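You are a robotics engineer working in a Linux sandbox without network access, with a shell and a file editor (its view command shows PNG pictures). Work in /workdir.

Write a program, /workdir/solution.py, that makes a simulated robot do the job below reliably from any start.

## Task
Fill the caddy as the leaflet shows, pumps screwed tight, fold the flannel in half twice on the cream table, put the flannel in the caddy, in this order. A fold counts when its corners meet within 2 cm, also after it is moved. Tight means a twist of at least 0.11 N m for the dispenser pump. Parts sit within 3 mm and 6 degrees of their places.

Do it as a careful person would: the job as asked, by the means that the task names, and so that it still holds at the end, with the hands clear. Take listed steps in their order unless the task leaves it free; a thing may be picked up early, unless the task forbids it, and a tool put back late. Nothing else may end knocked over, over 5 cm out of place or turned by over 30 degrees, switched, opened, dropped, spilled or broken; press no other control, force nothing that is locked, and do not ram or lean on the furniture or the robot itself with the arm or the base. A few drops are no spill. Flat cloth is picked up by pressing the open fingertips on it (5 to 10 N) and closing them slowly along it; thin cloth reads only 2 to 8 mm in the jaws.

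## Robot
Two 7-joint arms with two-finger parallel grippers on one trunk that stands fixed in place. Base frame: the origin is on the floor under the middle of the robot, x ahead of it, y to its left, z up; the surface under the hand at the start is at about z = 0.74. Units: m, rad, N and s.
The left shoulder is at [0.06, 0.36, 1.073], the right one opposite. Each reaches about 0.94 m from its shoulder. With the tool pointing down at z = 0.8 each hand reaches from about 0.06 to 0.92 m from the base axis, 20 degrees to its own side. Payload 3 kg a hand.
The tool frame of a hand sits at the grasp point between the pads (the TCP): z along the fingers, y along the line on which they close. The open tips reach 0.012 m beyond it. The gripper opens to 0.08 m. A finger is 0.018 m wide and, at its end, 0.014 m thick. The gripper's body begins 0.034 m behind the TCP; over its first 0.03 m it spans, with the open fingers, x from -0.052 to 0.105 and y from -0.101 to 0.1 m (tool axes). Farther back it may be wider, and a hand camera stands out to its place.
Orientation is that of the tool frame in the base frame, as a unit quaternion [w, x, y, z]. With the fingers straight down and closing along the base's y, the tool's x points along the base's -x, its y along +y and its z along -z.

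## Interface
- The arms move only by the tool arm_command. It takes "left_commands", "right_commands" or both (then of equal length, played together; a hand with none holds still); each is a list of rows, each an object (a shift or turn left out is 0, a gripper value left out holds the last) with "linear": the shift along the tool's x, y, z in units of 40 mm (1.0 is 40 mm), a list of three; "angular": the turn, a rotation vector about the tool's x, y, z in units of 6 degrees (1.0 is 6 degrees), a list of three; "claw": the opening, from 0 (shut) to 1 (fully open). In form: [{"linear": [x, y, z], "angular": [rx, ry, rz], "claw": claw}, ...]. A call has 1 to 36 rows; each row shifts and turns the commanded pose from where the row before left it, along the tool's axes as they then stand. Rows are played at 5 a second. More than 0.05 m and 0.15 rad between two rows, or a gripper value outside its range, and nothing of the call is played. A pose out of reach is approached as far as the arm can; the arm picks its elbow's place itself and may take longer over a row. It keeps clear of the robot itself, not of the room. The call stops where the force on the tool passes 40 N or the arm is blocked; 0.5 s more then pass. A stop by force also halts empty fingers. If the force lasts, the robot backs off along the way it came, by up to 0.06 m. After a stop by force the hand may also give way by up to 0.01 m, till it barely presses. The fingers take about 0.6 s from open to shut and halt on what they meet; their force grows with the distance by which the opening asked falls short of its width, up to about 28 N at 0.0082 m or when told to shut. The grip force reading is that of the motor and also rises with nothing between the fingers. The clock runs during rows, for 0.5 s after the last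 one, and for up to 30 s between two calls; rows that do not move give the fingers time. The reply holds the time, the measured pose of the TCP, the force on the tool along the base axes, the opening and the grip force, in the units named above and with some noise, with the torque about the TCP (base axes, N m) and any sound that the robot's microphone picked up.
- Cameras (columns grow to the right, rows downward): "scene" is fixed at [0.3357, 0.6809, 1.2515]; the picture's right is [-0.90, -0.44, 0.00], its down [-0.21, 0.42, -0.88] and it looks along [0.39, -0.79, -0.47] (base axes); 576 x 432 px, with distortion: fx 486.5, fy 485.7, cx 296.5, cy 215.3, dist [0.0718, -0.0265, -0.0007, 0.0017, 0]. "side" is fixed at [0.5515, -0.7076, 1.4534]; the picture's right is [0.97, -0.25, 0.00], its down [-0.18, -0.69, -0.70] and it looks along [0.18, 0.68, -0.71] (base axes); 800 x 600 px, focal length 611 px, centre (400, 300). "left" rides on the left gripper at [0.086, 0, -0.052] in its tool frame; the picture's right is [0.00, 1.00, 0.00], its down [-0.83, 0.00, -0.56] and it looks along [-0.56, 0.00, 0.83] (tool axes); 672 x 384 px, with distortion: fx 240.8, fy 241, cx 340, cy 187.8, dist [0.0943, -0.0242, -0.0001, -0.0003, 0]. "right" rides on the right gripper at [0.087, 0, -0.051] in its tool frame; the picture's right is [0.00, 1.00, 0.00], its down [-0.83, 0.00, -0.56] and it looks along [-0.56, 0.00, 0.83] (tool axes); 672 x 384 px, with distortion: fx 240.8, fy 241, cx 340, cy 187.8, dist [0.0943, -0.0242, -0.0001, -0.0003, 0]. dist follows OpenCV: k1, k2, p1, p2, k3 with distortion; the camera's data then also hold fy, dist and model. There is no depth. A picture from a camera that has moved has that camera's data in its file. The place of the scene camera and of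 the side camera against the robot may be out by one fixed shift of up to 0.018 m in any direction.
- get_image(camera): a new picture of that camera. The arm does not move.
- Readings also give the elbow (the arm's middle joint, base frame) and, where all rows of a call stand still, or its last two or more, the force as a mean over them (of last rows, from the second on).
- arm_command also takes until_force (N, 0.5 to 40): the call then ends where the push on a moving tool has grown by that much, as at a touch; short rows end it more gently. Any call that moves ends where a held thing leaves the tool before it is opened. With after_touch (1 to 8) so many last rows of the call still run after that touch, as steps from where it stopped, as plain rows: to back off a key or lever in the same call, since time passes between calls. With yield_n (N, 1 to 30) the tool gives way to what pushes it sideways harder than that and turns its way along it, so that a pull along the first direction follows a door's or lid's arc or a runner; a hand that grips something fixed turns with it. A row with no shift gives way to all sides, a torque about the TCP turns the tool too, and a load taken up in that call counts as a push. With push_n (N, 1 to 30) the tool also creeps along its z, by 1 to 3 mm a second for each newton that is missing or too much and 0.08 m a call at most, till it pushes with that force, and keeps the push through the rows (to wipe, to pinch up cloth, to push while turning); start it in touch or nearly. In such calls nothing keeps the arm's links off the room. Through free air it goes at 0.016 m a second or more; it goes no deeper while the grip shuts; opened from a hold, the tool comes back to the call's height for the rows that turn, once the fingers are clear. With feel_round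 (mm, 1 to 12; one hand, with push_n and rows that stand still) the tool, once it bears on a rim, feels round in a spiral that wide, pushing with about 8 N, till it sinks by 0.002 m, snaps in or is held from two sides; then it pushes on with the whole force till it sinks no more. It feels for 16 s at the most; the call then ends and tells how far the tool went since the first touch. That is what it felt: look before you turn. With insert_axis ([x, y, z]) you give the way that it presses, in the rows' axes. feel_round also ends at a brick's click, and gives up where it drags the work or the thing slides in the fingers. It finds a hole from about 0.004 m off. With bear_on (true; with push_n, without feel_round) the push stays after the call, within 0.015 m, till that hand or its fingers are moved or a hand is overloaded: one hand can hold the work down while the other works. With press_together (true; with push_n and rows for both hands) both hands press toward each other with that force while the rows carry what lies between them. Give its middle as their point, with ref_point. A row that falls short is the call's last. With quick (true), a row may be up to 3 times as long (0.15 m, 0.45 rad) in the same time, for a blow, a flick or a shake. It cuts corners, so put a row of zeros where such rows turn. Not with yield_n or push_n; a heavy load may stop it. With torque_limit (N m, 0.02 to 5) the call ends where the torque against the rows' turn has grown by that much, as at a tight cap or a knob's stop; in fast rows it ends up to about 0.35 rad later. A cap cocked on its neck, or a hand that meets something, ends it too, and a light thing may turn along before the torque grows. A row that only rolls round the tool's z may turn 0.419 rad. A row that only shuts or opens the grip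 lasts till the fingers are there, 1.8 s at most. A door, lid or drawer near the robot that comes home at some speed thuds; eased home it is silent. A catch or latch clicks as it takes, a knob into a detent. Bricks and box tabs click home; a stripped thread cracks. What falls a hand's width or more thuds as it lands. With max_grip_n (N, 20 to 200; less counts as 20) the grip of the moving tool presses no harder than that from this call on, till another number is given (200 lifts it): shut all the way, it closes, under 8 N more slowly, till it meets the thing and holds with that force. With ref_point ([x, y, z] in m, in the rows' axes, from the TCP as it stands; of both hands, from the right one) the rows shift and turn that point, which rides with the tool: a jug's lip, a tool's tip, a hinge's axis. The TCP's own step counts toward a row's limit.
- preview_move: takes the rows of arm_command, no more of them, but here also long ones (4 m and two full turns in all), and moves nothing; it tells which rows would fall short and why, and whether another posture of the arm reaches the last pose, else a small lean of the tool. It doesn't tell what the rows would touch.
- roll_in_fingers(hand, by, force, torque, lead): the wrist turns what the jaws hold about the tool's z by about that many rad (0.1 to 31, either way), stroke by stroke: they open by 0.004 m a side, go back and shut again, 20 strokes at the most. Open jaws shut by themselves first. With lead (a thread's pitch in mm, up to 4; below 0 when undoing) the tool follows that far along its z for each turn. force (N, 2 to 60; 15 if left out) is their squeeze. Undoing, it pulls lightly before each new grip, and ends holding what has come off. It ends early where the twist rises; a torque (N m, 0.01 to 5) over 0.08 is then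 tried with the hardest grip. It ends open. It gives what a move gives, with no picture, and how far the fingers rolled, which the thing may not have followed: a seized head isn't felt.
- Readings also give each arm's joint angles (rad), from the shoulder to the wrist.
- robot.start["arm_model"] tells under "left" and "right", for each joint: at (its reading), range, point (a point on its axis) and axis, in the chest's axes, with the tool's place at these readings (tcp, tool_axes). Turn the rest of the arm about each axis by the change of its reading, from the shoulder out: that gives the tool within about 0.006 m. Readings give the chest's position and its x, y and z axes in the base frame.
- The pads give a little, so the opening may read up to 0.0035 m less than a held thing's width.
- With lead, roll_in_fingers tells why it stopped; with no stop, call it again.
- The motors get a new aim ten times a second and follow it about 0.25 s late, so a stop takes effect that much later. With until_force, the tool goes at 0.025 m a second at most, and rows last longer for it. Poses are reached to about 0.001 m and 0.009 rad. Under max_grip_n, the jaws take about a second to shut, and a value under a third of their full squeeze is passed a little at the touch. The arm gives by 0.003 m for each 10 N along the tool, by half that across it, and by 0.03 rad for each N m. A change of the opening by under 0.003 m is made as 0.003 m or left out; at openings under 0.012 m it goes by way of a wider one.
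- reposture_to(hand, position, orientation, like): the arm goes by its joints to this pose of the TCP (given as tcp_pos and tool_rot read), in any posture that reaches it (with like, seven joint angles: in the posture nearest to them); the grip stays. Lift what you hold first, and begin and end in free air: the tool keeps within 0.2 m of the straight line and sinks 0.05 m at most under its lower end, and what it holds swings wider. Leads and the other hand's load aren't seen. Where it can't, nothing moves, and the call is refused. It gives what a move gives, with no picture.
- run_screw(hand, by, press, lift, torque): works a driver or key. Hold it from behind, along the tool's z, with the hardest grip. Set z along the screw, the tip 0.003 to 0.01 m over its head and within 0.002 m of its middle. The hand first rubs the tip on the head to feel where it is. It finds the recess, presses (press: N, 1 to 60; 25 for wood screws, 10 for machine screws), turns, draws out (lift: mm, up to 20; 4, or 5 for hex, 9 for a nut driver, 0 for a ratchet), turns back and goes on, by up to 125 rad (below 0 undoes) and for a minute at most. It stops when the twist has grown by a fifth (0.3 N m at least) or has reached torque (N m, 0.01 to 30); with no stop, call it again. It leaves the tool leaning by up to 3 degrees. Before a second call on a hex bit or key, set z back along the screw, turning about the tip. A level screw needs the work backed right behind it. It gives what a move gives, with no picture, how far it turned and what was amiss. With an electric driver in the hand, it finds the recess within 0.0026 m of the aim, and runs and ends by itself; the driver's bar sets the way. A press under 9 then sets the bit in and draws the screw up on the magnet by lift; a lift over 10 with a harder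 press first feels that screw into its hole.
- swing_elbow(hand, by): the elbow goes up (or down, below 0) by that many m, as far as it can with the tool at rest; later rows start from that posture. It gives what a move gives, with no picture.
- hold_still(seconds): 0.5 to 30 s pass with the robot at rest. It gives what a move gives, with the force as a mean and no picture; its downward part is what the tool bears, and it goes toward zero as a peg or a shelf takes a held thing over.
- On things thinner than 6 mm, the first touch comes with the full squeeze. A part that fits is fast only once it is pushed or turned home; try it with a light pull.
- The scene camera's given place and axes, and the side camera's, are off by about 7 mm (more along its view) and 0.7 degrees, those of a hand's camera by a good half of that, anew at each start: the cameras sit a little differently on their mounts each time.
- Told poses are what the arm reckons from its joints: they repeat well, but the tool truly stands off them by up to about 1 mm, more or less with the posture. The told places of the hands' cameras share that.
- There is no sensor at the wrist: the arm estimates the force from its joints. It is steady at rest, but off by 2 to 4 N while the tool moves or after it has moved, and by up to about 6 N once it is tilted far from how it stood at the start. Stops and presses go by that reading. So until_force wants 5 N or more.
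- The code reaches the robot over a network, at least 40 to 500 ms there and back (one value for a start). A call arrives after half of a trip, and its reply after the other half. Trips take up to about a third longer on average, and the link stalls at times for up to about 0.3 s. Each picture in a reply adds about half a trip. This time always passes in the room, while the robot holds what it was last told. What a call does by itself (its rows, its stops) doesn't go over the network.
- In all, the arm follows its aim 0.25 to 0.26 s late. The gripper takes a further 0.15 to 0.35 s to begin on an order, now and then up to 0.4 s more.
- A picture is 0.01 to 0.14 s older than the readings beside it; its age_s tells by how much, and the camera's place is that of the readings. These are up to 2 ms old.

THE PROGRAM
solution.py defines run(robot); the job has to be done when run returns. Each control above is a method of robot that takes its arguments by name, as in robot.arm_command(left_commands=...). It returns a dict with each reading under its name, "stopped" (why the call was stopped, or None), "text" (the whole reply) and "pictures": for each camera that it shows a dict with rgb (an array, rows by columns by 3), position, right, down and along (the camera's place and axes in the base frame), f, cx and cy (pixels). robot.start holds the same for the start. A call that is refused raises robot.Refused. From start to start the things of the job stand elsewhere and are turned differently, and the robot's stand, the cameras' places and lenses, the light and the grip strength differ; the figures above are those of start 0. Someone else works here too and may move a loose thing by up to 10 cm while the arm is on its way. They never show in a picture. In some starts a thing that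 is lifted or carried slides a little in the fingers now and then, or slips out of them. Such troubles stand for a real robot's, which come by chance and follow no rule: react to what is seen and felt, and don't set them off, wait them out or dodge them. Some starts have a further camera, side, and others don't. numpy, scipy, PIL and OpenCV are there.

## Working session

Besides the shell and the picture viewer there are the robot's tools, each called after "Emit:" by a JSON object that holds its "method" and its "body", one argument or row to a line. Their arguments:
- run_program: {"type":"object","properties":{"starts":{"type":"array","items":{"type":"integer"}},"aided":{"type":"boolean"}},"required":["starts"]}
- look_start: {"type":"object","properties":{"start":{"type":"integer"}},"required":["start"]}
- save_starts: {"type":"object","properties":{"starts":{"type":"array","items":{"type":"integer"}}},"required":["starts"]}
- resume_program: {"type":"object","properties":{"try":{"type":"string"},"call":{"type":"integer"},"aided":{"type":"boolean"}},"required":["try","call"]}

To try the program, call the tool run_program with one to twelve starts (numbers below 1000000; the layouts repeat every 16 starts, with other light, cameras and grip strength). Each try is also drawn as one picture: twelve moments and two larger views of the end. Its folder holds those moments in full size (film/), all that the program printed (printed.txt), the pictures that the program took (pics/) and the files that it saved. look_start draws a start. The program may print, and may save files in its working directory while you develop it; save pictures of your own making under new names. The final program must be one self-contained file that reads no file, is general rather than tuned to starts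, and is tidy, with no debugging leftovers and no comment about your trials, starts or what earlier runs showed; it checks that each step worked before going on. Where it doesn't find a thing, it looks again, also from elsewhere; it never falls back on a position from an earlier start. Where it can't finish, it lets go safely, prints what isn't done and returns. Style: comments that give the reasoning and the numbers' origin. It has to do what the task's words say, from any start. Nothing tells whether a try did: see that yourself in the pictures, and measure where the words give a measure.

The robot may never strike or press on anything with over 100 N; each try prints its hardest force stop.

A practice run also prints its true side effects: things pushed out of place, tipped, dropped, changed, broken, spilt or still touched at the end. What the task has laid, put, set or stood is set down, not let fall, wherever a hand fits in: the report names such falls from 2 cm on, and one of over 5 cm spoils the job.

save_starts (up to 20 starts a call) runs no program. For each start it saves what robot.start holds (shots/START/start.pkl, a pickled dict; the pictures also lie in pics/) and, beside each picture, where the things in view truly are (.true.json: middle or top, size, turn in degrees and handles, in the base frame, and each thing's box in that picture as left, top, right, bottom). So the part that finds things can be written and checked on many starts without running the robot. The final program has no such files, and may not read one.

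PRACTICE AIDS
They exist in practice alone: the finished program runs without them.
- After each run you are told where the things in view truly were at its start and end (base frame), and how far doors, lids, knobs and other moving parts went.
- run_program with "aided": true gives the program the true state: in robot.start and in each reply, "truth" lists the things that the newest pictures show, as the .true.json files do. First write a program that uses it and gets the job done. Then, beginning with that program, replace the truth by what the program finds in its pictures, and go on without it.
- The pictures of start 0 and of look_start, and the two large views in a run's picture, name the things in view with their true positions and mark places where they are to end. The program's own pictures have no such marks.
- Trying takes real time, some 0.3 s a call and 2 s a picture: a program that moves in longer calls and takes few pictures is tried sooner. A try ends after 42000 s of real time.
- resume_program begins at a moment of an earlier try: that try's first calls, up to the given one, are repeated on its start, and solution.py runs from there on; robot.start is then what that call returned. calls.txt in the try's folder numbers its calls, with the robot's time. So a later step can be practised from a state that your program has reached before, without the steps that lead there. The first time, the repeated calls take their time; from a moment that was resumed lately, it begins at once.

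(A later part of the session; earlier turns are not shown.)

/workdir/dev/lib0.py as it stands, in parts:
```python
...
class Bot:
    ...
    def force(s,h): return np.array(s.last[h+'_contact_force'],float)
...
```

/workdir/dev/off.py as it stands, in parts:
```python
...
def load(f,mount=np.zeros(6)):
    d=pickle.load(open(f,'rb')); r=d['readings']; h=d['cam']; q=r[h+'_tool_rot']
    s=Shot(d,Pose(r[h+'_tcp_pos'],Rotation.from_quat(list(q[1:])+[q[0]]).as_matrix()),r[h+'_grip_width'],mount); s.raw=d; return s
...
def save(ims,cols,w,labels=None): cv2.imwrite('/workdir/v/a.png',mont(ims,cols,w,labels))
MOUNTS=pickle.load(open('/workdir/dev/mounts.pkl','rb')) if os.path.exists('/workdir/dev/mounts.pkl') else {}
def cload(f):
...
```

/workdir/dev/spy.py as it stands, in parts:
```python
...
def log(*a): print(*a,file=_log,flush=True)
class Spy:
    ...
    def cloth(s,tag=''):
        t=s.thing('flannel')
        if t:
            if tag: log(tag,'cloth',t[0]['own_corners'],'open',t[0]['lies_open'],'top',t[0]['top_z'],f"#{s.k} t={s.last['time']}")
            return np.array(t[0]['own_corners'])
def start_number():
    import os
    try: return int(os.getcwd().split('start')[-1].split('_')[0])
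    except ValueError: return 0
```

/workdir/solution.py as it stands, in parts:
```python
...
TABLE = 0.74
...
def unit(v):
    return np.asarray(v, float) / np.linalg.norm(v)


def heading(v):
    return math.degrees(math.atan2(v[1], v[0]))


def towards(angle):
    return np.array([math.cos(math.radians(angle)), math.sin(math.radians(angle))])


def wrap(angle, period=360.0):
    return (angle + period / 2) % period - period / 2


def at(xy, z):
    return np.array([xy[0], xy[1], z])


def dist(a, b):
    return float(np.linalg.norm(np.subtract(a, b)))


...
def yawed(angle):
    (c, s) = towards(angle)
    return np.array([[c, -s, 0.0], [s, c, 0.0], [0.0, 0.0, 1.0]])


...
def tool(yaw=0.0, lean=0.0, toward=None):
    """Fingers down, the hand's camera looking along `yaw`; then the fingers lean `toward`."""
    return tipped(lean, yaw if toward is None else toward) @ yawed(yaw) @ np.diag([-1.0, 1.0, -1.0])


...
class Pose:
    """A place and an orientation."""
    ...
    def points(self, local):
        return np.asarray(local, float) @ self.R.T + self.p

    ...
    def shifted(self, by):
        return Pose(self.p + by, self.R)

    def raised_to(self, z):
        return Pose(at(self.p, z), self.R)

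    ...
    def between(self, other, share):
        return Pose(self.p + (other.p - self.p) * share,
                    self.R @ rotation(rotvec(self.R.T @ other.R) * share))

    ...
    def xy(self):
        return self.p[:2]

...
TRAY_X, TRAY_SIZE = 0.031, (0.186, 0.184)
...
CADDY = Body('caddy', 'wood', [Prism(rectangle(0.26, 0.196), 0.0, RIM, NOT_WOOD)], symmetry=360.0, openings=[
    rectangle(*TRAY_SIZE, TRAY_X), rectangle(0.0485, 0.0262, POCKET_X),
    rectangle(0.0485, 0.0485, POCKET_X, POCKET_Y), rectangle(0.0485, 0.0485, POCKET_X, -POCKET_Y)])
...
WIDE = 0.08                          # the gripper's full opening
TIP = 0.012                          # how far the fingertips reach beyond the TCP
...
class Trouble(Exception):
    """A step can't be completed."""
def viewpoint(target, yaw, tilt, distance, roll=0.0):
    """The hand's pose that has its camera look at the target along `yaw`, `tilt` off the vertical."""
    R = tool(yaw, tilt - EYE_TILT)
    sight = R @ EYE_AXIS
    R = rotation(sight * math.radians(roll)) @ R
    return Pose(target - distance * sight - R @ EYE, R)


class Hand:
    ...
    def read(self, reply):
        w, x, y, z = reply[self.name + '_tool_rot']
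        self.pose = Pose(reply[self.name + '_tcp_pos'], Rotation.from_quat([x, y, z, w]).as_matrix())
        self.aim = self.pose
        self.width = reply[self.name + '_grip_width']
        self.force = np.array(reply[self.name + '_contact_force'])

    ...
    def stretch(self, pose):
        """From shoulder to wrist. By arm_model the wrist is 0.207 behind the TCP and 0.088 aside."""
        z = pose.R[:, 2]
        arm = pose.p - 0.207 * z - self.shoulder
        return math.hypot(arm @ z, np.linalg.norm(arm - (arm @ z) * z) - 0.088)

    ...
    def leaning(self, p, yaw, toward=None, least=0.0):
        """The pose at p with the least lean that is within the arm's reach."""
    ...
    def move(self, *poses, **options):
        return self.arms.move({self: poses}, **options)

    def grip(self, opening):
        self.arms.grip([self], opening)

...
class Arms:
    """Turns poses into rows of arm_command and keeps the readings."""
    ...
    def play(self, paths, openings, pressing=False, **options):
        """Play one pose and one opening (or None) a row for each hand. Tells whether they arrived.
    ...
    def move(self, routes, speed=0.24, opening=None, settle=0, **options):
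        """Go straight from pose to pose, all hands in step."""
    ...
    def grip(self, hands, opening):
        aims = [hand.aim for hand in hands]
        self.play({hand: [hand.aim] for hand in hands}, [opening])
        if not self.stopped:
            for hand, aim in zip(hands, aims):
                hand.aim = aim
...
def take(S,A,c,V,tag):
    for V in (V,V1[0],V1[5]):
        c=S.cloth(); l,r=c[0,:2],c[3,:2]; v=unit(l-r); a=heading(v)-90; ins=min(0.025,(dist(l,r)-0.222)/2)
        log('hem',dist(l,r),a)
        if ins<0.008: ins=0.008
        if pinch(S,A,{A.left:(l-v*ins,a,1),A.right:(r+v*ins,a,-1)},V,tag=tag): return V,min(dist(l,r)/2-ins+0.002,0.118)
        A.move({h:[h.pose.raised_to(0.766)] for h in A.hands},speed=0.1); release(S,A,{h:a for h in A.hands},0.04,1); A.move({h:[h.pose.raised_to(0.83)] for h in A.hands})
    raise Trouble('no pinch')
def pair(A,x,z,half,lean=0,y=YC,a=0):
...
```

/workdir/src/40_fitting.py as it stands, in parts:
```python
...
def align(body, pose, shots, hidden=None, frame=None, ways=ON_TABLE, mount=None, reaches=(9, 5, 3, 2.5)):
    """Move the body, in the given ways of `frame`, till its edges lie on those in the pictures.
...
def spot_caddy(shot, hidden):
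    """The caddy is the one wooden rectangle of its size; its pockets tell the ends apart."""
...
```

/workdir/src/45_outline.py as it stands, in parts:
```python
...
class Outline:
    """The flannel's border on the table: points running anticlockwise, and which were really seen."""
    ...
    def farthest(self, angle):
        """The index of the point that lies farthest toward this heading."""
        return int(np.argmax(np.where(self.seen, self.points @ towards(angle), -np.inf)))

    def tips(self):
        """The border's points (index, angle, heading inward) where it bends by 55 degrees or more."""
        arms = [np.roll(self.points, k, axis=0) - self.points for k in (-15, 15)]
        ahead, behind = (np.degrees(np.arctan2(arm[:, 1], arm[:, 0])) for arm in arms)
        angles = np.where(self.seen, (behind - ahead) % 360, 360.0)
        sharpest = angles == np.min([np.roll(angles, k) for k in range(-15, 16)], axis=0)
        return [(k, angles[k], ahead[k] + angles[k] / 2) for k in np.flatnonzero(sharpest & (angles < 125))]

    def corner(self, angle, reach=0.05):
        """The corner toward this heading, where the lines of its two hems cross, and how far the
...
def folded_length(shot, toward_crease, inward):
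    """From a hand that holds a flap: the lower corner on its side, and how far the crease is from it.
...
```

```bash
cd /workdir; cat > dev/e8.py <<'E'
BATCH=9
STARTS=[0,4,5,16,20,21,32,36,37,48,52,53]
YC=0.135
def look(h,tag): S.tag=tag; return h.look()
def park(h): return Pose([0.5,-0.3,1.03],tool(30)) if h.name=='right' else Pose([0.5,0.36,1.03],tool(0))
def overview(A,tag,y=YC,height=LAYER):
    L,R=A.hands
    A.move({L:[L.pose.raised_to(max(L.pose.p[2],0.87)),Pose([0.66,y,1.02],tool(0))],R:[R.pose.raised_to(max(R.pose.p[2],0.9)),park(R)]},opening=WIDE,settle=1)
    o=Outline(look(L,tag),height); S.cloth(tag); return o
def calibrate(A):
    L,R=A.hands
    A.move({L:[park(L)],R:[viewpoint(np.array([0.75,-0.28,0.74]),0,15,0.38)]},settle=1); shots=[look(R,'s0')]
    c,q=spot_caddy(shots[0],np.zeros(shots[0].size,bool))
    for y in (70,0,-70): R.move(viewpoint(at(c.xy,0.755),y,30,0.28),settle=1); shots.append(R.look())
    c,q=align(CADDY,c,shots,mount=R.mount,reaches=(12,8,5,3,2.5,2.5)); log('cal',c.p,c.yaw,q,R.mount)
    R.move(Pose([0.45,-0.5,1.05],tool(0))); shots=[]
    for r in (45,0,-45): L.move(viewpoint(at(c.xy,0.755),-50,50,0.44,r),settle=1); shots.append(L.look())
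    _,q=align(CADDY,c,shots,ways=(),mount=L.mount,reaches=(9,6,4,2.5,2.5)); log('cal',q,L.mount)
    pickle.dump({'left':L.mount,'right':R.mount},open('mounts.pkl','wb')); return c
def jaw(xy,z,inward,side,lean=0): return Pose(at(xy,z),tool(inward-90*side,lean,inward))
def edge_pinch(A,spots,op,anchor,layers,gap=0.003,lean_end=None,under=None):
    lean=math.degrees(math.asin(0.0045*layers/op)); paths={}; n=max(4,round(op/0.007)); le=lean if lean_end is None else lean_end
    for h,(p,a,side) in spots.items():
        u=towards(a); c=p+u*(op/2-gap)
        z0=TABLE+TIP*math.cos(math.radians(lean))+(op/2+0.004)*math.sin(math.radians(lean))-0.001
        paths[h]=(jaw(c,z0,a,side,lean),jaw(c+u*anchor*(op-0.005*layers)/2,TABLE+TIP+(0.002*layers if under is None else under),a,side,le))
    A.move({h:[d.shifted([0,0,0.05]),d.shifted([0,0,0.012])] for h,(d,e) in paths.items()},opening=op,settle=1)
    A.move({h:[p[0]] for h,p in paths.items()},speed=0.04,settle=1,pressing=True); f=[float(h.force[2]) for h in spots]
    ok=A.play({h:[d.between(e,k/n).shifted([0,0,0.0003*(k%2)]) for k in range(1,n+1)] for h,(d,e) in paths.items()},[op*(1-k/n) for k in range(1,n+1)],pressing=True)
    if not ok: A.grip(list(spots),0)
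    else: A.play({h:[h.aim]*2 for h in spots},[None]*2,pressing=True)
    f2=[float(h.force[2]) for h in spots]; w=[h.width for h in spots]; grips={h:h.aim for h in spots}
    A.move({h:[h.aim.shifted([0,0,0.025])] for h in spots},speed=0.08)
    log('pinch',op,anchor,'F',f,f2,'w',w,[h.width for h in spots])
    return all(h.width>0.0015 for h in spots)
def release(A,inward,op,anchor=1,n=4):
    A.play({h:[h.aim.shifted(at(-towards(a)*anchor*op/2*k/n,0.0003*k)) for k in list(range(1,n+1))+[n,n]] for h,a in inward.items()},[0.006+op*k/n for k in range(1,n+1)]+[None]*2)
def bring(A,o):
    L=A.left; k,ang,inw=min(o.tips(),key=lambda t:t[1]); tip=o.points[k]; g=tip+towards(inw)*0.023; yaw=heading(o.middle-tip)+T['byaw']; log('tip',tip,ang,inw,yaw)
    d=Pose(at(g,0.7535),tool(yaw))
    L.move(d.raised_to(0.83),d.raised_to(0.768),opening=0.04,settle=1)
    L.move(d,speed=0.04,settle=1,pressing=True)
    if not A.play({L:[d.shifted([0,0,0.0003*(i%2)]) for i in range(8)]},[0.04*(1-i/6) for i in range(1,7)]+[None]*2,pressing=True): L.grip(0)
    log('bring w',L.width)
    L.move(*[Pose([x,y,0.765],tool(a)) for x,y,a in((tip[0]-0.022,tip[1]-0.005,-30),(0.645,0.33,30),(0.645,YC+0.09,80),(0.66,YC-0.11,100))],speed=0.15)
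    L.grip(0.06)
def hem(o):
    best=None
    for (i,ai,_),(j,aj,_) in itertools.permutations(o.tips(),2):
        l,r=o.points[i],o.points[j]; a=wrap(heading(l-r)-90)
        if 0.225<dist(l,r)<0.295 and abs(a)<40 and (o.middle-l)@towards(a)>0:
            s=o.bow(i,j)+abs(dist(l,r)-SIDE)*0.3
            if best is None or s<best[0]: best=(s,l,r)
    log('hem',best); return best
def take(A,l,r,tag,clean):
    L,R=A.hands
    for attempt in range(3):
        a=heading(l-r)-90; v=unit(l-r); ins=0.022
        A.move({L:[jaw(l-v*ins+towards(a)*0.02,0.84,a,1)],R:[jaw(r+v*ins+towards(a)*0.02,0.84,a,-1)]},opening=0.05,settle=1)
        (l,fl),(r,fr)=[Outline(look(h,tag+'h'+h.name[0])).corner(a+s*135) for h,s in((L,1),(R,-1))]; c=S.cloth(tag); log('corners',l,r,fl,fr)
        a=heading(l-r)-90; v=unit(l-r); ins=float(np.clip((dist(l,r)-0.222)/2,0.008,T['inset']))
        if edge_pinch(A,{L:(l-v*ins,a,1),R:(r+v*ins,a,-1)},T['op'] if attempt==0 else 0.05,T['anchor'] if attempt==0 else 0,1,gap=0.003 if attempt==0 else -0.003):
            look(L,tag+'pl'); look(R,tag+'pr'); return dist(l,r)/2-ins,ins
        A.move({h:[h.pose.raised_to(0.772)] for h in A.hands},speed=0.1); release(A,{h:a for h in A.hands},0.04); A.move({h:[h.pose.raised_to(0.84)] for h in A.hands})
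    raise Trouble('no pinch')
def pair(A,x,z,half,lean=0,y=YC,a=0):
    out={}
    for h,s in((A.left,1),(A.right,-1)):
        p=at(np.array([x,y])+towards(a+90)*s*half,z); q=Pose(p,tool(a-90*s,lean,a))
        out[h]=q if h.stretch(q)<0.695 else h.leaning(p,a-90*s,least=lean)
    return out
def go2(A,*stages,**kw): return A.move({h:[s[h] for s in stages] for h in A.hands},**kw)
def spread(A,l,r,tag):
    half,ins=take(A,l,r,tag,False); half=max(half+0.003,0.111)
    go2(A,{h:h.pose.raised_to(0.88) for h in A.hands},pair(A,0.62,1.04,half),speed=0.15)
    if T['wipe']: go2(A,pair(A,0.52,1.04,half),pair(A,0.52,0.97,half),speed=0.15,settle=2); S.cloth('hang'); go2(A,pair(A,0.62,0.93,half),pair(A,0.80,0.80,half,25),pair(A,0.84,0.785,half,30),speed=0.13)
    else: go2(A,pair(A,0.57,1.035,half),speed=0.1,settle=3); S.cloth('hang'); go2(A,pair(A,0.60,0.99,half),pair(A,0.80,0.80,half,25),pair(A,0.84,0.785,half,30),speed=0.13)
    S.cloth('laid'); A.grip(A.hands,0.05)
def fold1(A,l,r):
    L,R=A.hands; half,ins=take(A,l,r,'b',True); half+=T['taut']; x0=0.615
    go2(A,{h:h.pose.raised_to(0.86) for h in A.hands},pair(A,0.68,0.97,half),pair(A,x0-0.012,1.035,half),speed=0.15,settle=3); S.cloth('hang2')
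    go2(A,pair(A,x0,0.995,half),pair(A,x0+0.165,0.84,half,20),pair(A,x0+0.10,0.80,half),speed=0.12,settle=1)
    z=T['z1']; off=0.031+(z-0.768)
    for tag,zz,more in(('half',z+0.003,0.018),('near',z,0.0),('placed',None,None)):
        m=[folded_length(look(h,tag+h.name[0]),0,-90*s) for h,s in((L,1),(R,-1))]; S.cloth(tag); log('meas',m,'tcp',L.pose.p,R.pose.p)
        if zz is None: break
        (l,_),(r,_)=m; a=heading(l-r)-90; c=(l+r)/2+towards(a)*(off+more)-towards(a+90)*T['shift']
        go2(A,pair(A,c[0],zz,half,0,c[1],a),speed=0.07,settle=1)
    release(A,{h:a for h in A.hands},0.045); S.cloth('opened')
def fold2(A,o):
    L=A.left; d=T['d2']; l,r=o.points[o.farthest(135)],o.points[o.farthest(-135)]; a=heading(r-l); u=towards(a+90); v=-towards(a)
    L.move(jaw(l+u*d-v*0.02,0.85,a,-1),opening=0.05,settle=1); o=Outline(look(L,'chl'),0.012); l=o.points[o.farthest(a+180+45)]
    near=o.points[np.abs((o.points-l)@u-d)<0.012]; p=l+u*d+v*((near-l)@v).max(); log('end',l,p)
    edge_pinch(A,{L:(p,a,-1)},T['op2'],T['anchor2'],2); look(L,'cpl'); S.cloth('lift2')
    z=T['z2']; e=r+u*d+v*T['off2']; mid=(l+r)/2+u*d
    L.move(jaw(mid+v*0.045,0.835,a,-1),jaw(mid-v*0.005,0.84,a,-1),jaw(e+v*0.022,z+0.012,a,-1),speed=0.1,settle=1)
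    c,n=folded_length(look(L,'arc2'),a+180,a+90); S.cloth('arc2'); log('meas',c,n,L.pose.p)
    L.move(jaw(c+u*d+v*T['off2'],z,a,-1),speed=0.06,settle=1)
    c,n=folded_length(look(L,'placed2'),a+180,a+90); S.cloth('placed2'); log('meas',c,n,L.pose.p)
    release(A,{L:a+180},0.055,0.7); S.cloth('opened2'); look(L,'opened2')
    L.move(L.pose.shifted(at(-v*0.02,0.05)),speed=0.08)
def carry(A,o,cad):
    L,R=A.hands; (c,_,yaw)=cv2.minAreaRect(o.points.astype(np.float32)*1000); c=np.array(c)/1000; yaw=wrap(yaw,90); mode=T['mode']; op=T['op3']
    a={'right':yaw+90,'near':yaw,'crease':yaw-90,'corner':yaw+135}[mode]; side={'right':1,'near':-1,'crease':-1,'corner':1}[mode]
    A.move({L:[park(L)],R:[Pose(at(c-[0.03,0.03],0.9),tool(a-90*side))]},opening=WIDE,settle=1); look(R,'dhr')
    u=towards(a); w=towards(yaw if mode!='near' else yaw+90)
    if mode=='corner':
        k=o.points[o.farthest(yaw-135)]; dd=towards(yaw+45); g=k+dd*T['d3']; op=2*T['d3']+0.03; p0=Pose(at(g,0.751),tool(yaw+45))
        R.move(p0.raised_to(0.80),p0.raised_to(0.77),opening=op,settle=1); R.move(p0,speed=0.04,pressing=True); n=8
        A.play({R:[p0.shifted([0,0,0.001*k]) for k in range(1,n+1)]},[op*(1-k/n) for k in range(1,n+1)],pressing=True); R.grip(0); log('corner',R.width,R.force)
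        R.move(R.aim.shifted([0,0,0.025]),speed=0.08); u=dd; back=(c-g)@u; lat=0; aim=cad.yaw+135
    else:
        lat=T['d3']; near=o.points[np.abs((o.points-c)@w+lat)<0.015]; p=c-w*lat+u*((near-c)@u).min()
        edge_pinch(A,{R:(p,a,side)},op,T['anchor3'],4,gap=0.005,lean_end=T['le3']); back=(c-R.pose.xy)@u; aim=cad.yaw+90+90*side
    look(R,'dpr'); S.cloth('lift3'); g=R.pose.xy.copy(); y0=a-90*side; turn=aim-heading(u); rel=yawed(turn)[:2,:2]@(g-c)
    tray=cad.points([TRAY_X,0,0])[:2]; end=tray+rel; e=towards(aim); y1=y0+turn; log('lay',back,turn,end)
    R.move(Pose(at(g+u*0.04,0.84),tool(y0)),Pose(at(g+u*0.06,0.99),tool(y0)),speed=0.1); S.cloth('hang3'); look(R,'hang3')
    reach=0.06 if mode!='corner' else 0.085
    R.move(R.leaning(at(tray+e*(reach+0.02),0.99),y1),R.leaning(at(tray+e*(reach+0.02),0.92 if mode!='corner' else 0.96),y1),speed=0.15,settle=3); S.cloth('carried')
    R.move(R.leaning(at(tray+e*reach,0.875 if mode!='corner' else 0.92),y1),Pose(at(end,T['z3']+0.008),tool(y1,T['ll3'],aim)),Pose(at(end,T['z3']),tool(y1,T['ll3'],aim)),speed=0.07,settle=1); S.cloth('laid3'); look(R,'laid3')
    release(A,{R:aim},0.06 if mode!='corner' else 0.05,0.7 if mode!='corner' else 0); S.cloth('opened3')
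    R.move(R.pose.shifted(at(-e*0.015,0.06)),speed=0.08); R.move(Pose(at(tray-[0.04,0],0.95),tool(0)),opening=WIDE,settle=1); look(R,'end'); return S.cloth('end')
def gaps(c): return np.round(sorted(np.linalg.norm((c[i]-c[j])[:2])*1000 for i in range(4) for j in range(i))).astype(int).tolist()
def run(robot):
    global S,T
    S=Spy(robot); A=Arms(S); t0=time.time(); k=STARTS.index(start_number())
    T=dict(byaw=[0,12][(k//4)%2],wipe=k%2,op=[0.04,0.045,0.05][(k+k//3)%3],anchor=[0,0.5][(k//2)%2],inset=0.025,taut=[0,0.003][k//6],z1=[0.768,0.775][(k//3)%2],shift=0.004,
           d2=[0.03,0.045,0.06][k%3],op2=[0.038,0.046][k%2],anchor2=[0.5,1][(k//2)%2],z2=[0.778,0.785][k//6],off2=[0.042,0.05,0.058][(k//2)%3],
           mode=['right','near','crease','corner'][k%4],op3=[0.06,0.075,0.06][k//4],d3=[0,0,0.03][k//4] if k%4<3 else [0.012,0.02,0.03][k//4],anchor3=1,le3=[None,20,20][k//4],z3=0.79,ll3=[0,15,15][k//4])
    log(k,T)
    try:
        cad=calibrate(A)
        bring(A,overview(A,'heap',0.27,0.015)); o=overview(A,'brought')
        for n in range(3):
            _,l,r=hem(o); spread(A,l,r,f'a{n}'); o=overview(A,f'spread{n}')
            (l,fl),(r,fr)=o.corner(135),o.corner(-135); log('near',l,r,fl,fr,dist(l,r),o.area)
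            if max(fl,fr)<0.005 and dist(l,r)>0.265: break
        print(n,end=' ')
        fold1(A,l,r); o=overview(A,'fold1',YC,0.012); print(gaps(S.cloth())[:2],end=' ')
        fold2(A,o); o=overview(A,'fold2',0.07,0.026); print(gaps(S.cloth())[-1],end=' ')
        c=carry(A,o,cad); print(gaps(c)[-1],end=' ')
    except Exception as e:
        log(traceback.format_exc()); print('EXC',str(e)[:80])
    print(round(time.time()-t0),S.last['time'])
E
cat > dev/fake.py <<'E'
# dry run of solution.py against a kinematic stub; pictures are replayed by tag from earlier runs
import sys,pickle,json,os,numpy as np
from scipy.spatial.transform import Rotation as Ro
k=int(sys.argv[1]) if len(sys.argv)>1 else 0
os.makedirs(f'/tmp/fake_start{k}',exist_ok=True); os.chdir(f'/tmp/fake_start{k}')
MAP={'s0':'007_start0/shot_s0','heap':'007_start0/shot_heap','brought':'008_start8/shot_brought','a0hl':'008_start8/shot_ahl','a0hr':'008_start8/shot_ahr','spread0':'008_start8/shot_spread','dhr':'008_start8/shot_dhr'}
class F:
    class Refused(Exception): pass
    def __init__(s):
        s.start=pickle.load(open(f'/workdir/shots/{k%16}/start.pkl','rb')); t=json.load(open(f'/workdir/shots/{k%16}/pics/000_scene.true.json')); s.start['truth']=t
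        s.s={a:b for a,b in s.start.items() if a!='pictures'}; s.s['text']=''
    def arm_command(s,**kw):
        for h in('left','right'):
            rows=kw.get(h+'_commands')
            if not rows: continue
            assert len(rows)<=36
            q=s.s[h+'_tool_rot']; R=Ro.from_quat(list(q[1:])+[q[0]]).as_matrix(); p=np.array(s.s[h+'_tcp_pos'])
            for r in rows:
                l=np.array(r.get('linear',[0,0,0]))*.04; a=np.radians(np.array(r.get('angular',[0,0,0]))*6); assert np.linalg.norm(l)<=.05 and np.linalg.norm(a)<=.15
                p=p+R@l; R=R@Ro.from_rotvec(a).as_matrix()
                if 'claw' in r: s.s[h+'_grip_width']=max(r['claw']*.08,.004)
                hand=[x for x in g['S'].A.hands if x.name==h][0] if hasattr(g['S'].__dict__.get('A'),'hands') else None
            q=Ro.from_matrix(R).as_quat(); s.s[h+'_tool_rot']=[q[3],*q[:3]]; s.s[h+'_tcp_pos']=p.round(4).tolist(); n=len(rows)
            sh=np.array([0.06,0.36 if h=='left' else -0.36,1.073]); z=R[:,2]; arm=p-0.207*z-sh; st=np.hypot(arm@z,np.linalg.norm(arm-(arm@z)*z)-0.088)
            if st>0.70: print('FAR',h,p.round(3),round(st,3))
        s.s['time']+=n*.2+.8
        return dict(s.s)
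    def get_image(s,camera):
        tag=g['S'].tag; f='/workdir/runs/'+MAP.get(tag,f'{os.environ.get("SRC","008_start8")}/shot_{tag}')+'.pkl'
        return {'pictures':{camera:pickle.load(open(f,'rb')) if os.path.exists(f) else s.start['pictures'][camera]},'text':''}
g={}; exec(compile(open('/workdir/solution.py').read(),'solution.py','exec'),g)
g['Shot'].finger_mask=lambda s:np.zeros(s.size,bool)
g['run'](F())
E
cat src/[0-5]*.py dev/spy.py dev/e8.py > solution.py; for k in 0 4 5 16; do python3 dev/fake.py $k; done; grep -v 'shot\|cloth' /tmp/fake_start16/log.txt | cut -c1-200 | tail -30
```

```text
FAR left [0.848 0.302 0.768] 0.709
FAR left [0.848 0.302 0.754] 0.711
FAR left [0.848 0.302 0.754] 0.711
0 EXC the lower hem is not in view
2 94.60000000000004
FAR left [0.853 0.331 0.768] 0.713
FAR left [0.853 0.331 0.754] 0.715
FAR left [0.853 0.331 0.754] 0.715
0 EXC the lower hem is not in view
2 95.60000000000002
FAR right [1.279 0.086 0.766] 1.202
FAR right [1.279 0.086 0.754] 1.203
FAR right [1.283 0.097 0.754] 1.211
FAR right [1.283 0.096 0.754] 1.211
FAR right [1.283 0.096 0.779] 1.209
EXC cannot unpack non-iterable NoneType object
2 104.20000000000002
FAR left [0.848 0.302 0.768] 0.709
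FAR left [0.848 0.302 0.754] 0.711
FAR left [0.848 0.302 0.754] 0.711
0 EXC the lower hem is not in view
1 95.20000000000003
3 {'byaw': 0, 'wipe': 1, 'op': 0.045, 'anchor': 0.5, 'inset': 0.025, 'taut': 0, 'z1': 0.775, 'shift': 0.004, 'd2': 0.03, 'op2': 0.046, 'anchor2': 1, 'z2': 0.778, 'off2': 0.05, 'mode': 'corner', 'op3':
cal [ 0.8215 -0.2646  0.74  ] -95.54221441051516 0.9085580304806565 [-0.      0.0057 -0.0002 -0.0099 -0.0096  0.0065]
cal 0.9548022598870056 [ 0.0072  0.0082  0.0014  0.0105 -0.0067  0.0077]
tip [0.8709 0.2985] 61.63646641132743 170.48066577998185 -171.52136330447433
bring w 0.004
hem (0.013846543306624983, array([0.6042, 0.2384]), array([ 0.6491, -0.0191]))
corners [0.6019 0.2264] [ 0.6441 -0.0161] 0.0008559468529910378 0.0025789762495218123
pinch 0.045 0.5 F [0.0, 0.0] [0.0, 0.0] w [0.004, 0.004] [0.004, 0.004]
near [0.6092 0.2544] [ 0.5944 -0.0192] 0.001960091276466569 0.003210953034330603 0.27405689754567253 0.06996637890464633
corners [0.6075 0.237 ] [ 0.5962 -0.015 ] 0.004297449430783774 0.005184396395924693
pinch 0.045 0.5 F [0.0, 0.0] [0.0, 0.0] w [0.004, 0.004] [0.004, 0.004]
meas [(array([0.6146, 0.2392]), np.float64(0.16783000093548361)), (array([ 0.6269, -0.0259]), np.float64(0.1680071222054219))] tcp [0.715 0.246 0.8  ] [0.715 0.024 0.8  ]
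meas [(array([0.616 , 0.2366]), np.float64(0.14975417701737193)), (array([ 0.6276, -0.0246]), np.float64(0.15079577360656282))] tcp [0.6718 0.2161 0.778 ] [ 0.682  -0.0056  0.778 ]
Traceback (most recent call last):
  File "solution.py", line 909, in run
  File "solution.py", line 855, in fold1
  File "solution.py", line 588, in folded_length
    raise Trouble('the lower hem is not in view')
Trouble: the lower hem is not in view
```

```bash
cd /workdir && ls && ls src dev runs | head -120 && wc -l src/*.py dev/*.py
```

```text
dev
pics
runs
shots
solution.py
src
start0
v
dev:
cal.py
cam.py
e1.py
e2.py
e3.py
e4.py
e5.py
e6.py
e7.py
e8.py
fake.py
lib0.py
mont.py
mounts.pkl
off.py
spy.py
tops.py

runs:
002_start0
003_start1
004_start0
004_start1
004_start2
004_start3
005_start0
005_start1
005_start10
005_start4
005_start5
005_start6
005_start7
005_start8
006_start0
006_start1
006_start10
006_start11
006_start13
006_start14
006_start4
006_start9
007_start0
007_start1
007_start11
007_start13
007_start14
007_start15
007_start3
007_start4
007_start5
007_start6
007_start8
007_start9
008_start0
008_start16
008_start20
008_start21
008_start24
008_start32
008_start36
008_start37
008_start4
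008_start40
008_start5
008_start8

src:
00_head.py
10_geometry.py
20_things.py
30_pictures.py
40_fitting.py
45_outline.py
50_motion.py
   14 src/00_head.py
  106 src/10_geometry.py
   83 src/20_things.py
  133 src/30_pictures.py
  164 src/40_fitting.py
   96 src/45_outline.py
  133 src/50_motion.py
   25 dev/cal.py
   19 dev/cam.py
   13 dev/e1.py
   16 dev/e2.py
   22 dev/e3.py
   39 dev/e4.py
   99 dev/e5.py
  132 dev/e6.py
  124 dev/e7.py
  144 dev/e8.py
   33 dev/fake.py
  123 dev/lib0.py
   17 dev/mont.py
   29 dev/off.py
   41 dev/spy.py
   22 dev/tops.py
 1627 total
```

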